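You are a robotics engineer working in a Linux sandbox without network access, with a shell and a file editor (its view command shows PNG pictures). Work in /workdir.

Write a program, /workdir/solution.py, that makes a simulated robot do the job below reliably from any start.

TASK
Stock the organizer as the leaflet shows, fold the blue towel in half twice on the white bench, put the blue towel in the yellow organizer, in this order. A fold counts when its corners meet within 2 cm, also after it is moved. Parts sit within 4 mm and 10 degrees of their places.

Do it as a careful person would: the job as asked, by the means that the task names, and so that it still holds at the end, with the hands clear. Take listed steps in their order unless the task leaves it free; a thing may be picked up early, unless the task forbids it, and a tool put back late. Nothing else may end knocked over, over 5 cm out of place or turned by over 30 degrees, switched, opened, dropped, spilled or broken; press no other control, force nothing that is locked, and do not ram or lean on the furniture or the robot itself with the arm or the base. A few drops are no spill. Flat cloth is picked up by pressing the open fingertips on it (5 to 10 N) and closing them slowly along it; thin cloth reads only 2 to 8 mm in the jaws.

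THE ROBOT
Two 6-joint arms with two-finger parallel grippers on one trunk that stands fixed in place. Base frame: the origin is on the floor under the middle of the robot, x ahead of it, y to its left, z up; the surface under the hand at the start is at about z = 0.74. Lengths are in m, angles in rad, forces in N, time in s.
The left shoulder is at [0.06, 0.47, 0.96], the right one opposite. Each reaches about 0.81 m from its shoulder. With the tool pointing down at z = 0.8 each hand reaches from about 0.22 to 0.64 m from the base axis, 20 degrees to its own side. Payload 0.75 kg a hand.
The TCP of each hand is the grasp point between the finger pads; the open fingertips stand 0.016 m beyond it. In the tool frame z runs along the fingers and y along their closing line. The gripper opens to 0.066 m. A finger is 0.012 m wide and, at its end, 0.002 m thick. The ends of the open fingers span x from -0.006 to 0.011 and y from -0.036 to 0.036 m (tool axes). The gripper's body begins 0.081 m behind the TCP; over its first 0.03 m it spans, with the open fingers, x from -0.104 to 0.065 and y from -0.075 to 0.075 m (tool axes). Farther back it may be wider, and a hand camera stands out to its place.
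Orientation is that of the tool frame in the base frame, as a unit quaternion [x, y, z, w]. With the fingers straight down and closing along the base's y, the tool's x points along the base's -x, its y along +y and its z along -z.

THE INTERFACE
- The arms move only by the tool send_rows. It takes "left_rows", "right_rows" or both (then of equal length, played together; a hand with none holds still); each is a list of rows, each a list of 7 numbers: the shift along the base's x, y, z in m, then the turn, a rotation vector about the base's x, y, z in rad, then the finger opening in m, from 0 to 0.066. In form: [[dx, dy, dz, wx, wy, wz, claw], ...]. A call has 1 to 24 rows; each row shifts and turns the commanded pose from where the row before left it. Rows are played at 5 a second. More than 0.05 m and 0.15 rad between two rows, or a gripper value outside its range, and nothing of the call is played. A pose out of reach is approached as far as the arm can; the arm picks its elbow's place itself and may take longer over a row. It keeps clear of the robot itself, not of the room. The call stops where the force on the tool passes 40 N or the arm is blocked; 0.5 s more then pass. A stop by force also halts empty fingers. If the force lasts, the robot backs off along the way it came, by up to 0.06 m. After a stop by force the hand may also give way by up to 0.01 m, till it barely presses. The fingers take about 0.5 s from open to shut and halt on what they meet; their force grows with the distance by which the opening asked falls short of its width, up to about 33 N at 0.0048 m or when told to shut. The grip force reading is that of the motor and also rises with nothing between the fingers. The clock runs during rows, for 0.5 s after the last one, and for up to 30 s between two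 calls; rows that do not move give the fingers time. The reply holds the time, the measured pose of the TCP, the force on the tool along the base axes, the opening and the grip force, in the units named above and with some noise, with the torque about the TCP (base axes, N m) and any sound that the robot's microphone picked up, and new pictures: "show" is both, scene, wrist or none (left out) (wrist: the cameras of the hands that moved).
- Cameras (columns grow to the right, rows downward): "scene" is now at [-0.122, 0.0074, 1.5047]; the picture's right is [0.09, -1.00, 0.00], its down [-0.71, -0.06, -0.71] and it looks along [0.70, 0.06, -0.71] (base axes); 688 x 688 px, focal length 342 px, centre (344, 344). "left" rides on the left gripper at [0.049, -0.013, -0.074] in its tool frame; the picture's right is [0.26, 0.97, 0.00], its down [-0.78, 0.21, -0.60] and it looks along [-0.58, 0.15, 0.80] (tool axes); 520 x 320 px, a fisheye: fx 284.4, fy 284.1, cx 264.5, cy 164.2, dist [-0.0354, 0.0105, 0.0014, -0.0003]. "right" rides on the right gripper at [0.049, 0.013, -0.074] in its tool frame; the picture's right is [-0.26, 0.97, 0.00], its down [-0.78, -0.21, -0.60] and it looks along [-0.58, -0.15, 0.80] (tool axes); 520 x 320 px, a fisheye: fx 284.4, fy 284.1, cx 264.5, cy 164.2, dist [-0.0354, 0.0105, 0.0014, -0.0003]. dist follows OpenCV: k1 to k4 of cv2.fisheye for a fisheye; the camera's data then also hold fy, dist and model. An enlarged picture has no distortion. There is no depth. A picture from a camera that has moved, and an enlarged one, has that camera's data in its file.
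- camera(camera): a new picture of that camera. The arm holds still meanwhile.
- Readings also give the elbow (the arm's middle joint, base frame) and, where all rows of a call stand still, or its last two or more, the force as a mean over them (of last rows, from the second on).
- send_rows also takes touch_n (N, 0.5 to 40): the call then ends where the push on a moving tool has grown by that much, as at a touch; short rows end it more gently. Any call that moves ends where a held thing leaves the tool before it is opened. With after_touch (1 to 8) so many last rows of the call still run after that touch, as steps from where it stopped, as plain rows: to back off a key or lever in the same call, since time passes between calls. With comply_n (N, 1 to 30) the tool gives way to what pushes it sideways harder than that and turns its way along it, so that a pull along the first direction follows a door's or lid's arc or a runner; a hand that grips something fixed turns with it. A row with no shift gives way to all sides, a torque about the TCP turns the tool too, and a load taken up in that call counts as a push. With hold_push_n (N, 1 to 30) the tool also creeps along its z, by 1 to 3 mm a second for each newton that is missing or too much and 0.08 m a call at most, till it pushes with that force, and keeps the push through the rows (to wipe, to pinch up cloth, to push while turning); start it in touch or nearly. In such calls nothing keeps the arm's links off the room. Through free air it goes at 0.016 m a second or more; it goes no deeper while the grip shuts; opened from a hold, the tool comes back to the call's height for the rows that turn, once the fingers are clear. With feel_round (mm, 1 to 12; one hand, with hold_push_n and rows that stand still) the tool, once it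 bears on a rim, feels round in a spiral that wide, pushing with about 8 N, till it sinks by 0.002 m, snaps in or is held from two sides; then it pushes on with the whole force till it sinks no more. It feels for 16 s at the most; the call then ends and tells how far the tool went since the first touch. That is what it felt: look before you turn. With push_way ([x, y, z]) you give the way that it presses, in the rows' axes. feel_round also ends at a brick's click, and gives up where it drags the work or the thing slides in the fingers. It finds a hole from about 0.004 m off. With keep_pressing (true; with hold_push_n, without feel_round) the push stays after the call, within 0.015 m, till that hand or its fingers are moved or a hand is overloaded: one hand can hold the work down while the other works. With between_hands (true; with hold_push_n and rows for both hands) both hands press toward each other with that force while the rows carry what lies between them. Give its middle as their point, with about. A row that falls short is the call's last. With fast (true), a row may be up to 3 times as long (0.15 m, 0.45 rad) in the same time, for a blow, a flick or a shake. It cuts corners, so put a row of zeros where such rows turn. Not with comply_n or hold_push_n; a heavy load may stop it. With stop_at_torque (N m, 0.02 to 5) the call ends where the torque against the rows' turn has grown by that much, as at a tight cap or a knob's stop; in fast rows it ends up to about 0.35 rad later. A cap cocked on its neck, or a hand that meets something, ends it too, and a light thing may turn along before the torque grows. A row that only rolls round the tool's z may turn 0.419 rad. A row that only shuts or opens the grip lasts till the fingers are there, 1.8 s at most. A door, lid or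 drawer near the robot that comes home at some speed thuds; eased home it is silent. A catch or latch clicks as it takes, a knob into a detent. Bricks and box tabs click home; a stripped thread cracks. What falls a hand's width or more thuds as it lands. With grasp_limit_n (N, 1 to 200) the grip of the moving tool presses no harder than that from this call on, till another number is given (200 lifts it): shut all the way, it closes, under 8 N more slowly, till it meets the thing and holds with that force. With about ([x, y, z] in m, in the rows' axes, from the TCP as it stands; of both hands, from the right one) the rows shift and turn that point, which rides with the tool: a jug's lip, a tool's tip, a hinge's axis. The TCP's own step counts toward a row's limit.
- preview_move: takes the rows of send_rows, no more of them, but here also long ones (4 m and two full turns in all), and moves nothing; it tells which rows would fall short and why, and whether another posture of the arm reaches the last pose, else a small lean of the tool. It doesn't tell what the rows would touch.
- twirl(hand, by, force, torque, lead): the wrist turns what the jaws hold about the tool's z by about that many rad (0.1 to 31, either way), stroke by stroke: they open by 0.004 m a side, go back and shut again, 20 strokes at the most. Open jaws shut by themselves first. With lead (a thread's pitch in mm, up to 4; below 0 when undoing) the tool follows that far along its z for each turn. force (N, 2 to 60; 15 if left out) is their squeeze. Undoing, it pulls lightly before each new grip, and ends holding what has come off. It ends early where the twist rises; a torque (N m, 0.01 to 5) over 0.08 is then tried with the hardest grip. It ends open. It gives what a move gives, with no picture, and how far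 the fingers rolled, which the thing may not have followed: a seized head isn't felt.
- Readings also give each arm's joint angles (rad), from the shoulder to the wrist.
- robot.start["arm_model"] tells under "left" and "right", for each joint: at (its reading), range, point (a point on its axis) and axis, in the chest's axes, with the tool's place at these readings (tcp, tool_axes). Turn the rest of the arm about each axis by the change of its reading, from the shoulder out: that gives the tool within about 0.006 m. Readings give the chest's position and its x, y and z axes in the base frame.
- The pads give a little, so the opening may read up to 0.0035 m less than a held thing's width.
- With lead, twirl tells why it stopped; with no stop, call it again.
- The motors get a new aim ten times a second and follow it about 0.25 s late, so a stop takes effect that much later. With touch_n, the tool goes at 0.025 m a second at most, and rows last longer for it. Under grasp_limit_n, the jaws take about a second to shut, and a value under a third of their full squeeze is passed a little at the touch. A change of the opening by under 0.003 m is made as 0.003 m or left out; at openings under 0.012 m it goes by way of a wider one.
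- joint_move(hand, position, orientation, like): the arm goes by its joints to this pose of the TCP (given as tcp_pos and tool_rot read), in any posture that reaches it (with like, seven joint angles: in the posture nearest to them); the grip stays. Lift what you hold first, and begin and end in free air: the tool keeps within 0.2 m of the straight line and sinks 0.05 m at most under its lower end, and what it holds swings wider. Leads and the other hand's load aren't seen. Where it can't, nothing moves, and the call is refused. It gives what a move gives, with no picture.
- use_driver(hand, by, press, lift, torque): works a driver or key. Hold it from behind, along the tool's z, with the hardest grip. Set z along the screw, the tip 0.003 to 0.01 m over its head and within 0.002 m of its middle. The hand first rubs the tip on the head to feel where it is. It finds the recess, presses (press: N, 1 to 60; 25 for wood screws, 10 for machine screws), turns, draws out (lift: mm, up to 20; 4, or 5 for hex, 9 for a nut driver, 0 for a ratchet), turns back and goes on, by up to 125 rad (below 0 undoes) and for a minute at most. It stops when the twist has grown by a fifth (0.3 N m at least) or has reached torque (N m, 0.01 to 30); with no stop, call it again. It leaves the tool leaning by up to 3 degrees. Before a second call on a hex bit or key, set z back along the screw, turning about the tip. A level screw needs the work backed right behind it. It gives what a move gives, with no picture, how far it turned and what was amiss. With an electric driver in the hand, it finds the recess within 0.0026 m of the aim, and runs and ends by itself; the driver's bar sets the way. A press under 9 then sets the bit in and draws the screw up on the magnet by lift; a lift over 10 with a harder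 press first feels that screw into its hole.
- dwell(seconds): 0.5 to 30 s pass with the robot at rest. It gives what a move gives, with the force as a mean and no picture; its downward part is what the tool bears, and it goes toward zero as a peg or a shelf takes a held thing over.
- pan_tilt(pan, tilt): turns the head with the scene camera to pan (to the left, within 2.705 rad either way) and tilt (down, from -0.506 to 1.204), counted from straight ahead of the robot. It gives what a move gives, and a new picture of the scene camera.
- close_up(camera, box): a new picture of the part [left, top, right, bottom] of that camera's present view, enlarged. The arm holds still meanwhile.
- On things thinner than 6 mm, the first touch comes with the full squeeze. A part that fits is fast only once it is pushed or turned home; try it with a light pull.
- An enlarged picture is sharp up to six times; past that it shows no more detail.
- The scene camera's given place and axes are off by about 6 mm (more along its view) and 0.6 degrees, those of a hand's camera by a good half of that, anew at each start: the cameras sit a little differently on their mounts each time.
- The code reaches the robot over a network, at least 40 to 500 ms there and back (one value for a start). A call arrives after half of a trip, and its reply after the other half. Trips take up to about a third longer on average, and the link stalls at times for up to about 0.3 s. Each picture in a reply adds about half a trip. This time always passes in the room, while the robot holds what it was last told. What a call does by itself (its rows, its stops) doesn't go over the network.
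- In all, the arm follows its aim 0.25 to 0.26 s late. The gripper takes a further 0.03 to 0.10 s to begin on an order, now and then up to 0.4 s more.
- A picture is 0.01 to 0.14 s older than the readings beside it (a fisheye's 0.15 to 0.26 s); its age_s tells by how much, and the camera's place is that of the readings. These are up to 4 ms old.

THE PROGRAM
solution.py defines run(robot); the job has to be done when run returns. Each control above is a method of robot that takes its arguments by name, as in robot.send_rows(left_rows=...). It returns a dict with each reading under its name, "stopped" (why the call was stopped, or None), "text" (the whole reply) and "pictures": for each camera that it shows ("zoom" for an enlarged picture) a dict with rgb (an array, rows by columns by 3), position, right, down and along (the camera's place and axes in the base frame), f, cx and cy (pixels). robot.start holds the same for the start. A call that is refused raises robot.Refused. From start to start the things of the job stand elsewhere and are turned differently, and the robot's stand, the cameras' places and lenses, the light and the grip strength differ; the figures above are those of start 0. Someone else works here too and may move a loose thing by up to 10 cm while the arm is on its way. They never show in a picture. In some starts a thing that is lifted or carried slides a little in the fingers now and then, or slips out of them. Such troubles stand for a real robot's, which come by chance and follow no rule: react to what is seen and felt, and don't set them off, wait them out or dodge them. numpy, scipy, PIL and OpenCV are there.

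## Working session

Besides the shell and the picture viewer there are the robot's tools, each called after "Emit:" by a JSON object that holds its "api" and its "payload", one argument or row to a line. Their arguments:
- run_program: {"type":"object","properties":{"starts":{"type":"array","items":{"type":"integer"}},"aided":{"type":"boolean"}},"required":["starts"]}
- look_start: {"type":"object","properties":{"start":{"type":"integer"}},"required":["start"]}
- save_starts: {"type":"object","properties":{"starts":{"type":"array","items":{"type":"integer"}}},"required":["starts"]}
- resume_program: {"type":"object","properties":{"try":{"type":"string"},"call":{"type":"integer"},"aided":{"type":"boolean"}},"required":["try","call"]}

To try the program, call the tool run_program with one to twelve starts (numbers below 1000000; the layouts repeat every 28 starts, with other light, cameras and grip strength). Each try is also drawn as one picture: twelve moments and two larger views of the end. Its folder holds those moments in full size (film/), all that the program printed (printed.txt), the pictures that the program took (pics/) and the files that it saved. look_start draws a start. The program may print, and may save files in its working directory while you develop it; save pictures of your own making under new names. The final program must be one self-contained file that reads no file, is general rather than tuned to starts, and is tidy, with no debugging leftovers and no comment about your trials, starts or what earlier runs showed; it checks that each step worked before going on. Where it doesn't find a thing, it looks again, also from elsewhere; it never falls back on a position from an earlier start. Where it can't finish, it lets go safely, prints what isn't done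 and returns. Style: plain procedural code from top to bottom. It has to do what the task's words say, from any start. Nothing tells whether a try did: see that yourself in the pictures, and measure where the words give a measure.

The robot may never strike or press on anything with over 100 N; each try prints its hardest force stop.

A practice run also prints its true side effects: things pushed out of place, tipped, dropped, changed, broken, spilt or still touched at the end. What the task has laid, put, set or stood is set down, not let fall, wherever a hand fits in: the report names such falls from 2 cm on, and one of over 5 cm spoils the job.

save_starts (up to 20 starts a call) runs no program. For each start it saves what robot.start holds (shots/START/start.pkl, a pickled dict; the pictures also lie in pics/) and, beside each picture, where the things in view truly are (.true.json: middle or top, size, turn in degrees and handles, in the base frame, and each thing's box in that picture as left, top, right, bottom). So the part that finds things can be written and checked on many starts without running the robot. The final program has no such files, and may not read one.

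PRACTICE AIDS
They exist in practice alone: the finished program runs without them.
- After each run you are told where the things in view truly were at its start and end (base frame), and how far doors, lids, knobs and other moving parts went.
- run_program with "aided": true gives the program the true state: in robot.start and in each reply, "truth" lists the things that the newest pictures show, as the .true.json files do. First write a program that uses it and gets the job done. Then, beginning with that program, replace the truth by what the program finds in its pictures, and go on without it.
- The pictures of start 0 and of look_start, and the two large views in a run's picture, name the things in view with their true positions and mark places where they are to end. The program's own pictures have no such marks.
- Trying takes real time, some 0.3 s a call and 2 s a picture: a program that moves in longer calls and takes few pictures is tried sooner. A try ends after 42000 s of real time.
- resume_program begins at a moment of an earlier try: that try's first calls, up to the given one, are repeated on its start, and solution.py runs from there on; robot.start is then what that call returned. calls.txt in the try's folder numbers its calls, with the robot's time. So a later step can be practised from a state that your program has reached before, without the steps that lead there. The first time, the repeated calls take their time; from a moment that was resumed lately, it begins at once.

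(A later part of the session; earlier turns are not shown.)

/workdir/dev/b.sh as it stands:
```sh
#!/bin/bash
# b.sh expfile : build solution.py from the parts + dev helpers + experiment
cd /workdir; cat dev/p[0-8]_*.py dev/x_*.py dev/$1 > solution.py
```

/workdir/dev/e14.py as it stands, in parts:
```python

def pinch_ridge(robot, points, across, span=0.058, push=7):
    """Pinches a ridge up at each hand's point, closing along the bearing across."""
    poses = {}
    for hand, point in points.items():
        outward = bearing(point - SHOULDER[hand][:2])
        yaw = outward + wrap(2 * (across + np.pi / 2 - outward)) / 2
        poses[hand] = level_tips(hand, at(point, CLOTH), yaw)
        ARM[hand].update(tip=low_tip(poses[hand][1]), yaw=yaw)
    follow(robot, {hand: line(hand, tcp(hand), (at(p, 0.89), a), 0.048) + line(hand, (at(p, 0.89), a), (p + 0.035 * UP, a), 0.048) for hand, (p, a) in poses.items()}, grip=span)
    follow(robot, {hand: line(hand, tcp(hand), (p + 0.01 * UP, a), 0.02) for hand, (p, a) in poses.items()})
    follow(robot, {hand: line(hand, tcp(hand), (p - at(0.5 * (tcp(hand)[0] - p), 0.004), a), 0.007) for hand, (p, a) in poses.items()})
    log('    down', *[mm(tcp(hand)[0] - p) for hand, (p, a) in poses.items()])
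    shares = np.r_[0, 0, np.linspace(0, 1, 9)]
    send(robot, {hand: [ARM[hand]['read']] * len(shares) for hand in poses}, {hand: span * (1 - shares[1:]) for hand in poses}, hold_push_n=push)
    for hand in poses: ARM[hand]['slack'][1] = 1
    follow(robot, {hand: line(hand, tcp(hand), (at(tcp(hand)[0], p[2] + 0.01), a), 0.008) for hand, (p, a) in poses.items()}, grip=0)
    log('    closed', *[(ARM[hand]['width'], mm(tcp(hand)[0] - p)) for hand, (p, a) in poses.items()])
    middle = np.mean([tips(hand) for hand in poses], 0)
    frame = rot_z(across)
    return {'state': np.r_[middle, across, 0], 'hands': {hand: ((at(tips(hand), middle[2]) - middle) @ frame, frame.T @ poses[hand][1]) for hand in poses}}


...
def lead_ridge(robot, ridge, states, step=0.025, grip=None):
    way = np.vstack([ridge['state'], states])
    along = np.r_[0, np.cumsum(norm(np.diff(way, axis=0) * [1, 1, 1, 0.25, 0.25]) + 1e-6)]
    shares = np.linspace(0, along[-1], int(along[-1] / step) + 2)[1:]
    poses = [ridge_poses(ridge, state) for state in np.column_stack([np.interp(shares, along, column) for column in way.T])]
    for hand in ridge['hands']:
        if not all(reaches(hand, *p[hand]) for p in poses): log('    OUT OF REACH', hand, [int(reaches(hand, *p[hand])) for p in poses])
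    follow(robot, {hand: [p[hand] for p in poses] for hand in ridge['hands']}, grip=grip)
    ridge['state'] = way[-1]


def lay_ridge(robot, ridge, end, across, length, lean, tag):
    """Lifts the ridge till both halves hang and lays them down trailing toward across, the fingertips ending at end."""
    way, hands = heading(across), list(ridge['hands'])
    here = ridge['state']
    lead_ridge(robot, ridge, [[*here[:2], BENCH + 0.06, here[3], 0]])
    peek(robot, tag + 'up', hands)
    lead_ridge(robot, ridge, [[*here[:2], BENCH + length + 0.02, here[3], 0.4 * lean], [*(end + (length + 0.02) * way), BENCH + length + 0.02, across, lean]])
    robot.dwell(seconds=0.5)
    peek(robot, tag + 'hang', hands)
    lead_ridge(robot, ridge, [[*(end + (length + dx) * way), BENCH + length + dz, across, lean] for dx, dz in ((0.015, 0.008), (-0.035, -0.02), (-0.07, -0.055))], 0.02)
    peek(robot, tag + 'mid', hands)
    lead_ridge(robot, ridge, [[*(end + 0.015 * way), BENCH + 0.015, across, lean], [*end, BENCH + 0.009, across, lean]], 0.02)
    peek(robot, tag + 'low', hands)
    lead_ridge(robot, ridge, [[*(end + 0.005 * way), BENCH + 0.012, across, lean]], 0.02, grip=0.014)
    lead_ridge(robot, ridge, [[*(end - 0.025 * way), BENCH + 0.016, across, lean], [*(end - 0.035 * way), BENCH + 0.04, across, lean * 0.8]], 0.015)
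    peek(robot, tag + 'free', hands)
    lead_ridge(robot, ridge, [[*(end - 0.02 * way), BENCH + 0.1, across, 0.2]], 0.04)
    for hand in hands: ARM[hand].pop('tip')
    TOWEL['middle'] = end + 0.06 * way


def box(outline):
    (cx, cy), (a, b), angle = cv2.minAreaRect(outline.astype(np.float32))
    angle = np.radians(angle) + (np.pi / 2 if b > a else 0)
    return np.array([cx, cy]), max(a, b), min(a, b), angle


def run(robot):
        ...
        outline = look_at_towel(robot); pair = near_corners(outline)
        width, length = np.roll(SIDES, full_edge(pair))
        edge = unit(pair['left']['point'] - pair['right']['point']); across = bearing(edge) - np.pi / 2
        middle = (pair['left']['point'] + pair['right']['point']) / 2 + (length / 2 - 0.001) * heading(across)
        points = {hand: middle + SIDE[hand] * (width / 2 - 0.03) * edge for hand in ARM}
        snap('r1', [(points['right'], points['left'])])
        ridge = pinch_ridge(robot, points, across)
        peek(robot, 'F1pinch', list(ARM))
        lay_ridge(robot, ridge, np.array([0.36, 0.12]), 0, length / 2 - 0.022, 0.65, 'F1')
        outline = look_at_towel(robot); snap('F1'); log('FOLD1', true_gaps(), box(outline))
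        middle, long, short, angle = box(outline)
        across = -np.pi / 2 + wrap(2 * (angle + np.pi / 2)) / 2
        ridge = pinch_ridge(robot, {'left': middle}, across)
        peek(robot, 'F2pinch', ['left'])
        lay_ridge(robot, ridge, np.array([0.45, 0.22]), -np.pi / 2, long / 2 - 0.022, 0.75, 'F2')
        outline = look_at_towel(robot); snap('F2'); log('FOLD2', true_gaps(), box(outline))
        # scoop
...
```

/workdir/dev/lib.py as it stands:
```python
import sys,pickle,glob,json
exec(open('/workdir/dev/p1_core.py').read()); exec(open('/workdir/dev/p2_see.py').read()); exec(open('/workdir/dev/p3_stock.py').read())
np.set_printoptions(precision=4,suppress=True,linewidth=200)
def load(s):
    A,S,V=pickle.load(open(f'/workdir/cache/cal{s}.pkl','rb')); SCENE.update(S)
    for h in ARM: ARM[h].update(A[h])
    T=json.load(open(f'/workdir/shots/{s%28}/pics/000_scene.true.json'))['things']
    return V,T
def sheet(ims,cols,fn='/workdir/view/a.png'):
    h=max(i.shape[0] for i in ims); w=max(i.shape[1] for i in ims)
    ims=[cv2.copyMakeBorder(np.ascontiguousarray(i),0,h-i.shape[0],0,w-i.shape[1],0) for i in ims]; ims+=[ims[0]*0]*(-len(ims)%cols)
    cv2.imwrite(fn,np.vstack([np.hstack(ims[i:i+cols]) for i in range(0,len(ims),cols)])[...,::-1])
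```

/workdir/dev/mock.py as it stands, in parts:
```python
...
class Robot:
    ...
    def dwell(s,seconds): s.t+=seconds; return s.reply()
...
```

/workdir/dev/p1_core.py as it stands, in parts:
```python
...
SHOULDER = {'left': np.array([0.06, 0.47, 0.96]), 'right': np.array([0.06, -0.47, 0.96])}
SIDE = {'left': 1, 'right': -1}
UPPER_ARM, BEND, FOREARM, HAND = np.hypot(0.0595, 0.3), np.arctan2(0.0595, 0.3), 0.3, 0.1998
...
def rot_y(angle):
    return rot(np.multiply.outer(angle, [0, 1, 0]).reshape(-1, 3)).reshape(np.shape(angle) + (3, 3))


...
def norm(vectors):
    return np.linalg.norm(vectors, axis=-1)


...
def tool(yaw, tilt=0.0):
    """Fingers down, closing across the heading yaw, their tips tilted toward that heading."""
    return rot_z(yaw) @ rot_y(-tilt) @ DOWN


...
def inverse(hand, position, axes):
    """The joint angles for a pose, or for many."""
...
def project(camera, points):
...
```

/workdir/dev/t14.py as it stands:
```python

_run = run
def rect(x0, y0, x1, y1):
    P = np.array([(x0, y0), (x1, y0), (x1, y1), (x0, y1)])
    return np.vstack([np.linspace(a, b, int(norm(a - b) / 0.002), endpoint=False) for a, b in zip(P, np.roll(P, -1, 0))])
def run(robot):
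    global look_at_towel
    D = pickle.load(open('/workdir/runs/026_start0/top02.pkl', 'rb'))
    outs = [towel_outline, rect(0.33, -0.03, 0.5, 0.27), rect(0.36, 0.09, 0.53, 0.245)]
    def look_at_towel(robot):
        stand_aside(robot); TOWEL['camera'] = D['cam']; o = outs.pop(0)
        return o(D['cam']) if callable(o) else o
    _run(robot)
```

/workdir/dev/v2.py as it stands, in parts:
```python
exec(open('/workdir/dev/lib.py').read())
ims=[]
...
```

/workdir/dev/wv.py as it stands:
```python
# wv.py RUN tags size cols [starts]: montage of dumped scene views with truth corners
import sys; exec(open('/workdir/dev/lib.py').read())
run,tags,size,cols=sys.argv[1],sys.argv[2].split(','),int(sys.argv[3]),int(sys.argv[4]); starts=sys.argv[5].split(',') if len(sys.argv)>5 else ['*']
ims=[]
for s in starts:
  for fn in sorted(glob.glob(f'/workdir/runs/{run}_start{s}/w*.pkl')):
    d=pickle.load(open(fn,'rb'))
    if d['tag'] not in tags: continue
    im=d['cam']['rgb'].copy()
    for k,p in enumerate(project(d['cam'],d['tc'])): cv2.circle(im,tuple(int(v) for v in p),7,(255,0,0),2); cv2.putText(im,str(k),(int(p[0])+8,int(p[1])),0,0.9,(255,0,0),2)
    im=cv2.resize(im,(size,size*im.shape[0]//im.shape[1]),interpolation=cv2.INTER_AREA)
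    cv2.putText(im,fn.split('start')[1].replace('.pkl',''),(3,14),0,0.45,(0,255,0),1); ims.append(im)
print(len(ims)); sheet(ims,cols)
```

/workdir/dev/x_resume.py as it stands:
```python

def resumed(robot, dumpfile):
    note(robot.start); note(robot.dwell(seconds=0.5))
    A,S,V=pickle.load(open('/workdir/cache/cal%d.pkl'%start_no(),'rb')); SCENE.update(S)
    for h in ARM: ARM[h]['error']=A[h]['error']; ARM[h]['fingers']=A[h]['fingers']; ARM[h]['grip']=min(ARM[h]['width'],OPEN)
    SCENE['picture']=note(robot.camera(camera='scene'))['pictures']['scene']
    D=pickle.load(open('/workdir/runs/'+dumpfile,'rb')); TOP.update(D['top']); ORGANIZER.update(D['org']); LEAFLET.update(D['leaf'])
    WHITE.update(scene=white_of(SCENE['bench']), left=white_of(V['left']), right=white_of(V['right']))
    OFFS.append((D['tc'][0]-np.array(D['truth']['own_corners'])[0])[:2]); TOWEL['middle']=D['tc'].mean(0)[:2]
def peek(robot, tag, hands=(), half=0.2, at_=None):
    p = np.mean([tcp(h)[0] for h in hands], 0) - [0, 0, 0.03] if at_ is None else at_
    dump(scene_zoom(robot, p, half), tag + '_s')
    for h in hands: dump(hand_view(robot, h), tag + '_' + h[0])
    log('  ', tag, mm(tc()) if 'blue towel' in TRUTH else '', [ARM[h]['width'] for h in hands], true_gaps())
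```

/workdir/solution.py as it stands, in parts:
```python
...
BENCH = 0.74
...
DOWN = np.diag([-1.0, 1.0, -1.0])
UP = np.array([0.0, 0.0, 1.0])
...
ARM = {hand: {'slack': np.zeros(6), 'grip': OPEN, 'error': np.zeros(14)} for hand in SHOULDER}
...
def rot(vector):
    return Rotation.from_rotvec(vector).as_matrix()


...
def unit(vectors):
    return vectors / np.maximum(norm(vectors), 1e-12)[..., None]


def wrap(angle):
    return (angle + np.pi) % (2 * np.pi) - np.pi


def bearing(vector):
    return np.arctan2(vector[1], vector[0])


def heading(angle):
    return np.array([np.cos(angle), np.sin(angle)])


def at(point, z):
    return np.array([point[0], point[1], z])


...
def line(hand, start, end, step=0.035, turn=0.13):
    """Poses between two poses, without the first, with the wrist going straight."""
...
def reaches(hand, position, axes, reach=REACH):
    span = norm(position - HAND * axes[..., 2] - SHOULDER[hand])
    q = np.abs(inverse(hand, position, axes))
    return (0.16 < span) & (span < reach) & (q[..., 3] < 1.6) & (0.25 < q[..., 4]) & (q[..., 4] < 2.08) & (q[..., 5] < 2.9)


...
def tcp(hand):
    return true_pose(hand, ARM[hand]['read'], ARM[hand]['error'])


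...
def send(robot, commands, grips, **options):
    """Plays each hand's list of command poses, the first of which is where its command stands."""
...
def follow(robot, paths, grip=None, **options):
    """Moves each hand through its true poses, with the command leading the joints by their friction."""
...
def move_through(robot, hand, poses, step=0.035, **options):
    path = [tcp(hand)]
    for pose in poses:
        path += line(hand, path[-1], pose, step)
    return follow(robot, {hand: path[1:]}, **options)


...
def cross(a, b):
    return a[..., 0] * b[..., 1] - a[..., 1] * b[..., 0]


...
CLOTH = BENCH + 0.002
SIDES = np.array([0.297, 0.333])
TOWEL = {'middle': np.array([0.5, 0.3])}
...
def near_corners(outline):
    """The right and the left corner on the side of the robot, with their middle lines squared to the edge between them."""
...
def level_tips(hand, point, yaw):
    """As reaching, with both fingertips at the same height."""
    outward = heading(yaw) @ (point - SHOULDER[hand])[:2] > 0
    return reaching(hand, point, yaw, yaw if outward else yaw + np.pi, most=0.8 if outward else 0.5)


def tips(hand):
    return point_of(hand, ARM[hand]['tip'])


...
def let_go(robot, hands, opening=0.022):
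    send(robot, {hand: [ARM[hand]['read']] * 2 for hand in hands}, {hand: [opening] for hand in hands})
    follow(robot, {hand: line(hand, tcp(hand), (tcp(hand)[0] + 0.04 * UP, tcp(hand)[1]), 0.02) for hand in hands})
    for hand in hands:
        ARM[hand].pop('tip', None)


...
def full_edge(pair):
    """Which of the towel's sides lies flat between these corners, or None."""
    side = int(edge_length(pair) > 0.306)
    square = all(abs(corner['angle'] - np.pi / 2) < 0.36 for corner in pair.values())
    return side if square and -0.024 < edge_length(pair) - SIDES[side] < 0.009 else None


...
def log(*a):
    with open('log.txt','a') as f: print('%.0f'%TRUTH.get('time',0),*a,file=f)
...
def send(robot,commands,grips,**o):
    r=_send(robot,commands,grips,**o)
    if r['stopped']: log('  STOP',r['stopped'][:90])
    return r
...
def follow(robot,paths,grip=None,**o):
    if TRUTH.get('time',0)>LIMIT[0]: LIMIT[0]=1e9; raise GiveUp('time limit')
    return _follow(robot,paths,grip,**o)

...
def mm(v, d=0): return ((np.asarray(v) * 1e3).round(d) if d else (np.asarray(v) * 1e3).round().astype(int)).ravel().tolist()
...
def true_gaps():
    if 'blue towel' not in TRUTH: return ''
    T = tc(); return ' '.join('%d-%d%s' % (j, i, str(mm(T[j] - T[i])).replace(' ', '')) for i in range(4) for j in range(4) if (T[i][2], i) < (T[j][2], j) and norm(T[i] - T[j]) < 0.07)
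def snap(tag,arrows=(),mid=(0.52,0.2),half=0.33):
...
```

```bash
cd /workdir; cat > /tmp/q.py <<'E'
exec(open('/workdir/dev/p1_core.py').read())
np.set_printoptions(precision=2,suppress=True)
for x in (0.33,0.36,0.4):
 for lean in (0.3,0.5,0.65):
  out=[]
  for hand,y,side in (('left',0.24,0),('right',0.0,0.3)):
    axes=rot_y(-lean)@tool(-SIDE[hand]*np.pi/2,side); p=np.array([x,y,0.75])-0.016*axes[:,2]
    out+= [inverse(hand,p,axes)[1:], round(float(norm(p-HAND*axes[:,2]-SHOULDER[hand])),3)]
  print(x,lean,*out)
import pickle
S=pickle.load(open('/workdir/shots/0/start.pkl','rb')); print([ (j['range']) for j in S['arm_model']['left']['joints']] if 'joints' in S['arm_model']['left'] else S['arm_model']['left'].keys())
E
python3 /tmp/q.py
```

```text
0.33 0.3 [0.37 2.27 0.65 0.37 0.14] 0.309 [ 0.7   1.63 -0.28  0.43 -0.29] 0.457
0.33 0.5 [ 0.38  2.36  1.36  0.41 -0.66] 0.285 [ 0.7   1.7  -0.92  0.4   0.32] 0.442
0.33 0.65 [ 0.43  2.41  1.69  0.55 -1.06] 0.272 [ 0.72  1.74 -1.32  0.48  0.71] 0.434
0.36 0.3 [0.41 2.19 0.58 0.39 0.28] 0.33 [ 0.73  1.55 -0.21  0.45 -0.4 ] 0.472
0.36 0.5 [ 0.41  2.29  1.32  0.39 -0.53] 0.303 [ 0.72  1.64 -0.84  0.39  0.19] 0.454
0.36 0.65 [ 0.45  2.35  1.71  0.51 -0.98] 0.288 [ 0.74  1.69 -1.29  0.44  0.63] 0.445
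0.4 0.3 [0.46 2.07 0.48 0.42 0.45] 0.359 [ 0.79  1.44 -0.14  0.5  -0.54] 0.493
0.4 0.5 [ 0.46  2.18  1.23  0.36 -0.34] 0.331 [ 0.77  1.54 -0.7   0.39 -0.01] 0.473
0.4 0.65 [ 0.49  2.25  1.71  0.47 -0.87] 0.313 [ 0.78  1.6  -1.22  0.41  0.48] 0.462
dict_keys(['at', 'range', 'point', 'axis', 'slides', 'tcp', 'tool_axes'])
```

```bash
cd /workdir; python3 -c "
import pickle
S=pickle.load(open('/workdir/shots/0/start.pkl','rb')); print(S['arm_model']['left']['range'])"
sed -i 's/BENCH + 0.06, here\[3\], 0\]\])/BENCH + 0.06, here[3], 0.1]])/; s/length \/ 2 - 0.022, 0.65, /length \/ 2 - 0.022, 0.55, /' dev/e14.py; dev/b.sh e14.py
```

```text
[[-3.05433, 3.05433], [-1.81514, 1.22173], [0.0, 0.0], [0.03491, 3.10669], [-3.05433, 3.05433], [-1.8326, 2.19911], [-3.05433, 3.05433]]
```

Emit:
{"api": "resume_program", "payload": {
  "try": "026_start0",
  "call": 61,
  "aided": true
}}

```text
start 0: the program ran to its end; ended at 242 s after 77 calls; force stops 3, the hardest at 44 N; side effects: shop towel is still touched; picture: runs/028_start0/film.png
truly, at the start (base frame, m): yellow organizer middle [0.462, 0.026, 0.755], turned -81.0 degrees; brass pipe nipple middle [0.318, -0.196, 0.759], turned -177.0 degrees; brass pipe nipple middle [0.632, -0.241, 0.765], turned 127.0 degrees; brass pipe nipple middle [0.553, -0.187, 0.772], turned 106.0 degrees; brass pipe nipple middle [0.576, -0.286, 0.778], turned -31.0 degrees; brass pipe nipple middle [0.661, -0.173, 0.784], turned -54.0 degrees; brass pipe nipple middle [0.438, -0.279, 0.791], turned -87.0 degrees; black pipe nipple middle [0.552, -0.35, 0.759], turned -84.0 degrees; black pipe nipple middle [0.343, -0.355, 0.765], turned -179.0 degrees; black pipe nipple middle [0.451, -0.177, 0.772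], turned -65.0 degrees; black pipe nipple middle [0.296, -0.277, 0.778], turned 66.0 degrees; black pipe nipple middle [0.35, -0.257, 0.784], turned 119.0 degrees; black pipe nipple middle [0.504, -0.215, 0.791], turned 176.0 degrees; blue towel middle [0.475, 0.37, 0.755], its own corners [[0.439, 0.372, 0.741], [0.402, 0.289, 0.764], [0.508, 0.244, 0.741], [0.585, 0.468, 0.741]], 36% lying open; white bench top [0.595, 0.215, 0.74], turned -90.0 degrees; yellow organizer top [0.516, 0.034, 0.744], turned -81.0 degrees
truly, at the end (base frame, m): yellow organizer middle [0.509, -0.238, 0.755], turned -81.0 degrees; brass pipe nipple middle [0.318, -0.196, 0.759], turned -177.0 degrees; brass pipe nipple middle [0.654, -0.355, 0.765], turned 128.0 degrees; brass pipe nipple middle [0.58, -0.367, 0.772], turned 111.0 degrees; brass pipe nipple middle [0.601, -0.364, 0.778], turned -8.0 degrees; brass pipe nipple middle [0.694, -0.348, 0.784], turned -63.0 degrees; brass pipe nipple middle [0.456, -0.387, 0.791], turned -92.0 degrees; black pipe nipple middle [0.557, -0.373, 0.759], turned -83.0 degrees; black pipe nipple middle [0.341, -0.359, 0.765], turned 176.0 degrees; black pipe nipple middle [0.485, -0.386, 0.772], turned -69.0 degrees; black pipe nipple middle [0.296, -0.277, 0.778], turned 66.0 degrees; black pipe nipple middle [0.374, -0.403, 0.784], turned 113.0 degrees; black pipe nipple middle [0.532, -0.378, 0.791], turned 171.0 degrees; blue towel middle [0.429, 0.153, 0.764], its own corners [[0.472, 0.265, 0.792], [0.445, -0.013, 0.747], [0.498, 0.1, 0.742], [0.48, 0.127, 0.755]], 26% lying open; white bench top [0.595, 0.215, 0.74], turned -90.0 degrees; yellow organizer top [0.564, -0.229, 0.744], turned -81.0 degrees
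```

```bash
cd /workdir; cat runs/028_start0/log.txt | cut -c1-220; python3 dev/wv.py 028 F1pinch_s,F1up_s,F1hang_s,F1mid_s,F1low_s,F1free_s,F1pinch_l,F1low_l 330 4
```

```text
144 TOP 0 r1 0.85 [315, 312, 741, 282, 22, 741, 609, -6, 742, 570, 270, 741]
152     down [2, 0, -1] [-1, 1, 0]
162   STOP stopped in row 9 (left hand): the held thing left the tool; the commanded pose is now the 
163     closed (0.0027, [4, -3, 14]) (0.0027, [2, 9, 13])
163    F1pinch [339, 310, 741, 319, 16, 741, 570, -16, 743, 561, 278, 741] [0.0027, 0.0027] 
163     OUT OF REACH right [0, 1, 1]
165    F1up [358, 307, 741, 345, 13, 741, 555, -14, 745, 594, 274, 742] [0.0027, 0.0027] 
169    F1hang [523, 256, 757, 516, -6, 772, 526, -37, 779, 531, 250, 764] [0.0027, 0.0027] 3-0[8,-6,7] 2-1[10,-31,7]
174    F1mid [515, 250, 741, 492, -6, 742, 500, -39, 741, 529, 250, 741] [0.0027, 0.0027] 3-0[14,0,0] 1-2[-8,33,1]
177    F1low [506, 249, 741, 493, -9, 741, 488, -45, 742, 510, 248, 742] [0.0025, 0.0027] 3-0[4,-1,1] 2-1[-5,-36,1]
182    F1free [506, 249, 741, 493, -9, 741, 488, -44, 745, 511, 248, 742] [0.0138, 0.0138] 3-0[5,-1,1] 2-1[-5,-35,4]
189 TOP 1 F1 0.49 [507, 249, 741, 494, -9, 741, 489, -44, 745, 512, 248, 742]
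189 FOLD1 3-0[5,-1,1] 2-1[-5,-35,4] (array([0.4267, 0.1095]), 0.2954263985157013, 0.16155807673931122, np.float64(1.4849776917218016))
195     down [1, -1, -1]
205     closed (0.002, [2, 1, 1])
205    F2pinch [512, 234, 741, 497, -13, 741, 501, -18, 743, 517, 232, 743] [0.002] 3-0[5,-2,2] 2-1[4,-5,2]
208    F2up [512, 234, 741, 497, -13, 742, 502, -3, 742, 517, 206, 742] [0.002] 3-0[5,-28,1] 2-1[5,10,0]
211    F2hang [510, 235, 741, 482, -27, 744, 508, 26, 759, 489, 80, 745] [0.002] 2-1[26,53,15] 2-3[19,-54,14]
215    F2mid [514, 236, 741, 480, -34, 745, 516, 59, 741, 493, 85, 746] [0.002] 3-2[-23,26,5]
218    F2low [515, 261, 741, 446, -17, 749, 509, 90, 749, 492, 121, 756] [0.002] 3-2[-17,31,7]
222    F2free [515, 261, 741, 446, -19, 746, 510, 88, 749, 492, 118, 756] [0.014] 3-2[-18,30,7]
228 TOP 2 F2 0.28 [515, 261, 741, 446, -19, 746, 510, 88, 749, 492, 118, 756]
228 FOLD2 3-2[-18,30,7] (array([0.4381, 0.1266]), 0.2856629490852356, 0.14867207407951355, np.float64(1.526322735013064))
233    scoop at [0, 3, 0]
233    S0 [515, 261, 741, 446, -19, 746, 510, 88, 749, 492, 118, 756] [0.0293] 3-2[-18,30,7]
236   STOP stopped in row 6 (left hand): the force on the tool passed its limit at 44 N (the readings
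236    scoop in [10, 26, 0]
236    S1 [514, 260, 748, 446, -19, 746, 510, 87, 749, 492, 118, 756] [0.0295] 3-2[-18,31,7]
240    S2 [493, 260, 741, 446, -19, 746, 509, 86, 749, 493, 117, 756] [0.0037] 3-2[-16,31,7]
242    S3 [482, 261, 792, 455, -17, 747, 508, 96, 742, 490, 123, 755] [0.0037] 3-2[-18,27,13]
8
```

View /workdir/view/a.png

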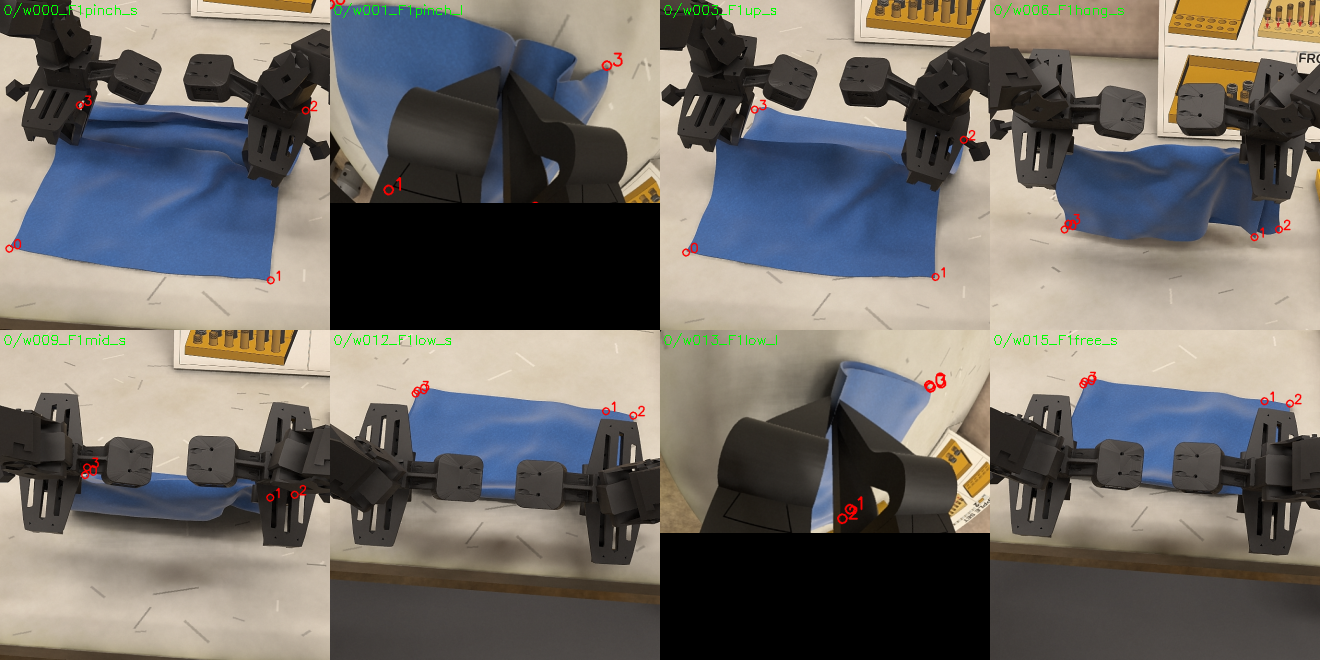

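```bash
cd /workdir; python3 - <<'E'
exec(open('/workdir/dev/lib.py').read())
ims=[cv2.resize(cv2.imread('runs/028_start0/top01.png')[230:630,80:620,::-1],(440,326))]
for tag in 'F2pinch_s F2pinch_l F2up_s F2hang_s S0_l S1_l S2_l S3_l'.split():
    fn=glob.glob(f'runs/028_start0/w*_{tag}.pkl')[0]; d=pickle.load(open(fn,'rb')); im=d['cam']['rgb']
    im=cv2.resize(im,(440,440*im.shape[0]//im.shape[1]),interpolation=cv2.INTER_AREA)
    if im.shape[0]>326: im=im[57:383].copy()
    cv2.putText(im,tag,(3,14),0,0.5,(0,255,0),1); ims.append(im)
sheet(ims,3)
E
```

```text
(no output)
```

View /workdir/view/a.png

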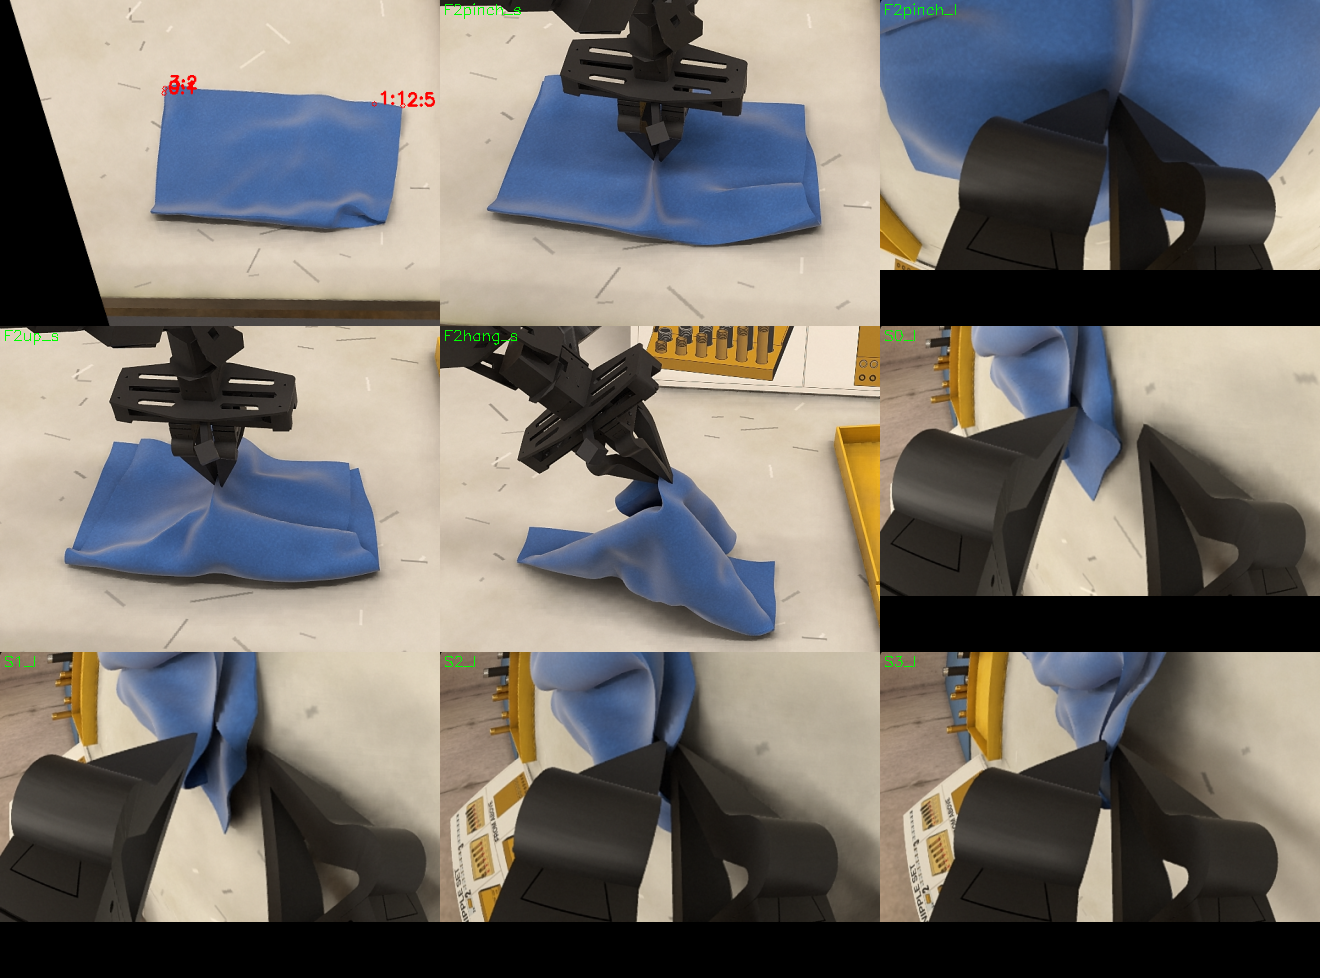

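```bash
cd /workdir
python3 - <<'E'
s=open('/workdir/dev/e14.py').read()
s=s[:s.index('def run(robot)')]
s=s.replace("def pinch_ridge(robot, points, across, span=0.058, push=7):","def pinch_ridge(robot, points, across, span=0.058, push=7, stretch=0.005):")
s=s.replace("(p - at(0.5 * (tcp(hand)[0] - p), 0.004), a), 0.007)","(p - at(0.5 * (tcp(hand)[0] - p), 0.008), a), 0.007)")
s=s.replace("send(robot, {hand: [ARM[hand]['read']] * len(shares) for hand in poses}, {hand: span * (1 - shares[1:]) for hand in poses}, hold_push_n=push)",
"centre = np.mean(list(points.values()), 0); outs = {hand: at(unit(points[hand] - centre), 0) for hand in poses}\n    send(robot, {hand: [(share * stretch * outs[hand], DOWN) for share in shares] for hand in poses}, {hand: span * (1 - shares[1:]) for hand in poses}, hold_push_n=push, push_way=[0, 0, -1])")
s=s.replace("middle = np.mean([tips(hand) for hand in poses], 0)","middle = np.mean([tips(hand) for hand in poses], 0); taut = {hand: at(points[hand] - centre, 0) + stretch * outs[hand] for hand in poses}")
s=s.replace("((at(tips(hand), middle[2]) - middle) @ frame,","(taut[hand] @ frame,")
s=s.replace("    ridge['state'] = way[-1]\n","    ridge['state'] = way[-1]\n    log('     led', *[(mm(tcp(h)[0] - poses[-1][h][0]), ARM[h]['force']) for h in ridge['hands']])\n")
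s+='''
def smooth(robot, points, across, travel, depth=0.005, span=0.05):
    poses = {}; centre = np.mean(list(points.values()), 0)
    for hand, point in points.items():
        outward = bearing(point - SHOULDER[hand][:2])
        yaw = outward + wrap(2 * (across + np.pi / 2 - outward)) / 2
        poses[hand] = level_tips(hand, at(point, CLOTH + 0.002), yaw)
    follow(robot, {hand: line(hand, tcp(hand), (at(p, 0.89), a), 0.048) + line(hand, (at(p, 0.89), a), (p + 0.025 * UP, a), 0.048) for hand, (p, a) in poses.items()}, grip=span)
    follow(robot, {hand: line(hand, tcp(hand), (p + 0.008 * UP, a), 0.02) for hand, (p, a) in poses.items()})
    follow(robot, {hand: line(hand, tcp(hand), (p - depth * UP, a), 0.007) + line(hand, (p - depth * UP, a), (p + at(travel * unit(points[hand] - centre), -depth), a), 0.005) for hand, (p, a) in poses.items()})
    log('   smoothed', *[(mm(tcp(h)[0] - poses[h][0]), ARM[h]['force']) for h in poses])
    peek(robot, 'smooth', list(poses))
    follow(robot, {hand: line(hand, tcp(hand), (tcp(hand)[0] + 0.04 * UP, a), 0.02) for hand, (p, a) in poses.items()})


def run(robot):
    resumed(robot, '026_start0/top02.pkl')
    try:
        outline = look_at_towel(robot); pair = near_corners(outline)
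        width, length = np.roll(SIDES, full_edge(pair))
        edge = unit(pair['left']['point'] - pair['right']['point']); across = bearing(edge) - np.pi / 2
        middle = (pair['left']['point'] + pair['right']['point']) / 2 + (length / 2 - 0.001) * heading(across)
        points = {hand: middle + SIDE[hand] * (width / 2 - 0.024) * edge for hand in ARM}
        ridge = pinch_ridge(robot, points, across)
        peek(robot, 'F1pinch', list(ARM))
        lay_ridge(robot, ridge, np.array([0.36, 0.12]), 0, length / 2 - 0.022, 0.55, 'F1')
        outline = look_at_towel(robot); snap('F1'); log('FOLD1', true_gaps(), box(outline))
        middle, long, short, angle = box(outline); across = wrap(2 * (angle + np.pi / 2)) / 2
        smooth(robot, {hand: middle + (short / 2 - 0.035) * heading(across) + SIDE[hand] * 0.118 * heading(across + np.pi / 2) for hand in ARM}, across, 0.02)
        outline = look_at_towel(robot); snap('F1s'); log('SMOOTH', true_gaps(), box(outline))
        middle, long, short, angle = box(outline); across = wrap(2 * (angle + np.pi / 2)) / 2
        point = middle - (short / 2 - 0.012) * heading(across); hand = 'left'
        ridge = pinch_ridge(robot, {hand: point}, across - np.pi / 2, push=10)
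        peek(robot, 'F2pinch', [hand])
        here, a0, way = tips(hand), tcp(hand)[1], at(heading(across), 0)
        def pose(p, pitch, lean=0):
            a = rot(-lean * way) @ rot(pitch * np.cross(UP, way)) @ a0
            if not reaches(hand, p - a @ ARM[hand]['tip'], a): log('  OUT', p, pitch, lean)
            return p - a @ ARM[hand]['tip'], a
        move_through(robot, hand, [pose(here + 0.01 * way + 0.06 * UP, 0.1)], 0.02); peek(robot, 'F2up', [hand])
        move_through(robot, hand, [pose(here + 0.04 * way + 0.13 * UP, 0.3)], 0.02); peek(robot, 'F2up2', [hand])
        move_through(robot, hand, [pose(here + 0.07 * way + 0.22 * UP, 0.45)], 0.02); robot.dwell(seconds=0.5); peek(robot, 'F2hang', [hand], at_=tips(hand) - 0.08 * UP)
        side = np.cross(UP, way); base = at(here + 0.07 * way, BENCH)
        move_through(robot, hand, [pose(base + s * side + z * UP, 0.4) for s, z in ((0.0, 0.2), (0.05, 0.175), (0.1, 0.125))], 0.02); peek(robot, 'F2mid', [hand], at_=tips(hand) - 0.08 * UP)
        move_through(robot, hand, [pose(base + 0.21 * side + 0.014 * UP, 0.2, 0.5)], 0.02); peek(robot, 'F2low', [hand])
        let_go(robot, [hand]); TOWEL['middle'] = (base + 0.1 * side)[:2]
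        outline = look_at_towel(robot); snap('F2'); log('FOLD2', true_gaps(), box(outline))
    except GiveUp as e: log('GIVEUP', e)
'''
open('/workdir/dev/e15.py','w').write(s)
E
sed -i 's/outs = \[towel_outline, rect(0.33, -0.03, 0.5, 0.27), /outs = [towel_outline, rect(0.33, -0.03, 0.5, 0.27), rect(0.33, -0.03, 0.5, 0.27), /' dev/t14.py
dev/b.sh e15.py; cat dev/t14.py >> solution.py; python3 dev/mock.py 0; grep -E "OUT|GIVE" /tmp/mock/999_start0/log.txt | cut -c1-200; dev/b.sh e15.py
```

```text
mock ok: calls 69 sim s 74 pics 34
60   OUT [0.4194 0.1108 0.9889] 0.45 0
63   OUT [0.4194 0.1108 0.94  ] 0.4 0
```

```bash
cd /workdir; sed -i 's/0.22 \* UP, 0.45)/0.215 * UP, 0.32)/; s/z \* UP, 0.4)/z * UP, 0.32)/' dev/e15.py; dev/b.sh e15.py
```

```text
(no output)
```

Emit:
{"api": "resume_program", "payload": {
  "try": "026_start0",
  "call": 61,
  "aided": true
}}

```text
start 0: the program ran to its end; ended at 238 s after 73 calls; force stops 2, the hardest at 52 N; side effects: none; picture: runs/029_start0/film.png
truly, at the start (base frame, m): yellow organizer middle [0.462, 0.026, 0.755], turned -81.0 degrees; brass pipe nipple middle [0.318, -0.196, 0.759], turned -177.0 degrees; brass pipe nipple middle [0.632, -0.241, 0.765], turned 127.0 degrees; brass pipe nipple middle [0.553, -0.187, 0.772], turned 106.0 degrees; brass pipe nipple middle [0.576, -0.286, 0.778], turned -31.0 degrees; brass pipe nipple middle [0.661, -0.173, 0.784], turned -54.0 degrees; brass pipe nipple middle [0.438, -0.279, 0.791], turned -87.0 degrees; black pipe nipple middle [0.552, -0.35, 0.759], turned -84.0 degrees; black pipe nipple middle [0.343, -0.355, 0.765], turned -179.0 degrees; black pipe nipple middle [0.451, -0.177, 0.772], turned -65.0 degrees; black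 pipe nipple middle [0.296, -0.277, 0.778], turned 66.0 degrees; black pipe nipple middle [0.35, -0.257, 0.784], turned 119.0 degrees; black pipe nipple middle [0.504, -0.215, 0.791], turned 176.0 degrees; blue towel middle [0.475, 0.37, 0.755], its own corners [[0.439, 0.372, 0.741], [0.402, 0.289, 0.764], [0.508, 0.244, 0.741], [0.585, 0.468, 0.741]], 36% lying open; white bench top [0.595, 0.215, 0.74], turned -90.0 degrees; yellow organizer top [0.516, 0.034, 0.744], turned -81.0 degrees
truly, at the end (base frame, m): yellow organizer middle [0.509, -0.238, 0.755], turned -81.0 degrees; brass pipe nipple middle [0.318, -0.196, 0.759], turned -177.0 degrees; brass pipe nipple middle [0.654, -0.355, 0.765], turned 128.0 degrees; brass pipe nipple middle [0.58, -0.367, 0.772], turned 111.0 degrees; brass pipe nipple middle [0.601, -0.364, 0.778], turned -8.0 degrees; brass pipe nipple middle [0.694, -0.348, 0.784], turned -63.0 degrees; brass pipe nipple middle [0.456, -0.387, 0.791], turned -92.0 degrees; black pipe nipple middle [0.557, -0.373, 0.759], turned -83.0 degrees; black pipe nipple middle [0.341, -0.359, 0.765], turned 176.0 degrees; black pipe nipple middle [0.485, -0.386, 0.772], turned -69.0 degrees; black pipe nipple middle [0.296, -0.277, 0.778], turned 66.0 degrees; black pipe nipple middle [0.374, -0.403, 0.784], turned 113.0 degrees; black pipe nipple middle [0.532, -0.378, 0.791], turned 171.0 degrees; blue towel middle [0.323, 0.032, 0.753], its own corners [[0.29, -0.001, 0.743], [0.289, 0.005, 0.741], [0.302, -0.073, 0.751], [0.335, 0.017, 0.741]], 26% lying open; white bench top [0.595, 0.215, 0.74], turned -90.0 degrees; yellow organizer top [0.564, -0.229, 0.744], turned -81.0 degrees
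```

```bash
cd /workdir; cat runs/029_start0/log.txt | cut -c1-200; cat > dev/mv.py <<'E'
# mv.py RUN_startN cols width names... : montage of dumps by tag or topNN
import sys; exec(open('/workdir/dev/lib.py').read())
run,cols,W=sys.argv[1],int(sys.argv[2]),int(sys.argv[3]); H=W*3//4; ims=[]
for tag in sys.argv[4:]:
  for fn in ([f'/workdir/runs/{run}/{tag}.pkl'] if tag.startswith('top') else sorted(glob.glob(f'/workdir/runs/{run}/w*_{tag}.pkl'))):
    d=pickle.load(open(fn,'rb')); im=d['cam']['rgb'].copy()
    if d.get('tc') is not None:
      for k,p in enumerate(project(d['cam'],d['tc'])):
        p=np.clip(p,-999,2000); cv2.circle(im,tuple(int(v) for v in p),5,(255,0,0),1); cv2.putText(im,str(k),(int(p[0])+8,int(p[1])+k*6-6),0,0.6,(255,0,0),2)
    im=cv2.resize(im,(W,W*im.shape[0]//im.shape[1]),interpolation=cv2.INTER_AREA)
    if im.shape[0]>H: o=(im.shape[0]-H)//2; im=im[o:o+H].copy()
    cv2.putText(im,tag+' '+d['tag']*tag.startswith('top'),(3,14),0,0.5,(0,255,0),1); ims.append(im)
sheet(ims,cols)
E
python3 dev/mv.py 029_start0 4 350 F1hang_s top00 top01 F2pinch_s F2up_s F2up2_s F2hang_s F2hang_l F2mid_s F2low_s top02
```

```text
152     down [2, -1, -1] [0, 2, -1]
159     closed (0.0025, [-1, -1, 1]) (0.0027, [-5, 1, 0])
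159    F1pinch [333, 305, 741, 309, 12, 741, 565, -22, 743, 569, 270, 741] [0.0025, 0.0027] 
162      led ([-3, -5, -2], array([ 11. , -11.9,  -5.6])) ([-5, 5, -6], array([15.9, 25.2, -5.8]))
162    F1up [352, 299, 741, 332, 6, 741, 547, -23, 747, 596, 264, 741] [0.0025, 0.0027] 
166      led ([1, -3, 4], array([ 1.2, -8.3,  4.3])) ([-6, 6, -1], array([15.1, 29. , -1.3]))
166    F1hang [514, 251, 760, 526, 30, 766, 525, -37, 780, 534, 252, 765] [0.0025, 0.0022] 3-0[20,1,5] 2-1[-1,-67,14]
170      led ([1, -2, 2], array([  2.8, -16.8,   5.6])) ([-1, 1, 9], array([ 9.5, 30.7, -4.9]))
170    F1mid [508, 262, 741, 519, -33, 741, 498, -48, 744, 529, 245, 741] [0.0022, 0.0022] 3-0[21,-17,0] 2-1[-21,-15,3]
174      led ([4, -2, 4], array([  5.6, -18.9,   3.5])) ([5, 0, 4], array([ 1.8, 21. ,  3.5]))
174    F1low [505, 263, 741, 511, -31, 741, 488, -44, 749, 508, 248, 742] [0.0022, 0.0022] 3-0[3,-15,1] 2-1[-23,-13,8]
176      led ([-1, 17, -6], array([ 0.8, -1.9,  5.4])) ([5, -12, -6], array([ -6.7, -10. ,   6.9]))
178      led ([2, 2, -2], array([-0.2,  0.6, -7.9])) ([5, -6, -6], array([-1. , -1.7, -7.7]))
178    F1free [500, 241, 741, 480, -55, 741, 457, -65, 749, 504, 225, 742] [0.0143, 0.0143] 3-0[4,-16,1] 2-1[-23,-10,8]
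180      led ([-1, -2, -2], array([-0.5,  0.1, -9.2])) ([-1, 1, 1], array([-1. , -0.4, -7.8]))
185 TOP 0 F1 0.43 [412, 50, 741, 310, -128, 741, 309, -188, 772, 417, 34, 742]
185 FOLD1 3-0[5,-16,1] 2-1[-1,-60,31] (array([ 0.3382, -0.0903]), 0.2869797945022583, 0.18625012040138245, np.float64(1.5093594641336952))
191   STOP stopped in row 1 (right hand): the force on the tool passed its limit at 40 N (the reading
193   STOP stopped in row 5 (right hand): the force on the tool passed its limit at 52 N (the reading
193    smoothed ([0, 6, 6], array([-13. ,  16.7,   3.2])) ([2, -2, 22], array([-3. , -1.8,  3. ]))
193    smooth [412, 50, 741, 310, -128, 741, 309, -188, 772, 417, 34, 742] [0.0503, 0.0508] 3-0[5,-16,1] 2-1[-1,-60,31]
200 TOP 1 F1s 0.43 [412, 50, 741, 310, -128, 741, 309, -188, 772, 417, 34, 742]
200 SMOOTH 3-0[5,-16,1] 2-1[-1,-60,31] (array([ 0.3381, -0.0901]), 0.288099467754364, 0.18634706735610962, np.float64(1.509371315200546))
209     down [0, 0, -4]
214     closed (0.002, [1, 2, -3])
214    F2pinch [399, 45, 741, 301, -128, 741, 307, -191, 770, 405, 30, 742] [0.002] 3-0[6,-15,1] 2-1[6,-63,29]
214   OUT [ 0.2684 -0.0838  0.7993] 0.1 0
216    F2up [377, 45, 741, 293, -126, 741, 306, -192, 770, 385, 31, 742] [0.002] 3-0[8,-14,1]
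216   OUT [ 0.2983 -0.0856  0.8693] 0.3 0
218    F2up2 [376, 46, 741, 292, -122, 741, 305, -194, 766, 385, 32, 742] [0.002] 3-0[9,-14,1]
218   OUT [ 0.3283 -0.0874  0.9543] 0.32 0
222    F2hang [293, -41, 747, 285, -25, 741, 295, -97, 743, 308, -17, 754] [0.002] 3-0[15,24,7] 0-1[8,-16,6] 3-1[23,8,13] 0-2[-2,56,4]
222   OUT [ 0.3283 -0.0874  0.94  ] 0.32 0
222   OUT [ 0.3313 -0.0375  0.915 ] 0.32 0
227    F2mid [286, -44, 744, 283, -29, 741, 294, -101, 741, 323, -21, 741] [0.002] 0-1[3,-15,3] 3-1[40,8,0] 0-2[-8,57,3] 0-3[-37,-23,3]
230    F2low [297, -4, 743, 297, 1, 741, 311, -74, 749, 342, 12, 741] [0.002] 0-1[0,-5,2] 3-1[45,11,0] 0-3[-45,-16,2]
237 TOP 2 F2 0.26 [298, -5, 743, 297, 1, 741, 310, -77, 751, 343, 13, 741]
237 FOLD2 0-1[1,-6,2] 3-1[46,12,0] 0-3[-45,-18,2] (array([0.3299, 0.0247]), 0.17082718014717102, 0.1692977100610733, np.float64(0.5626341258551626))
```

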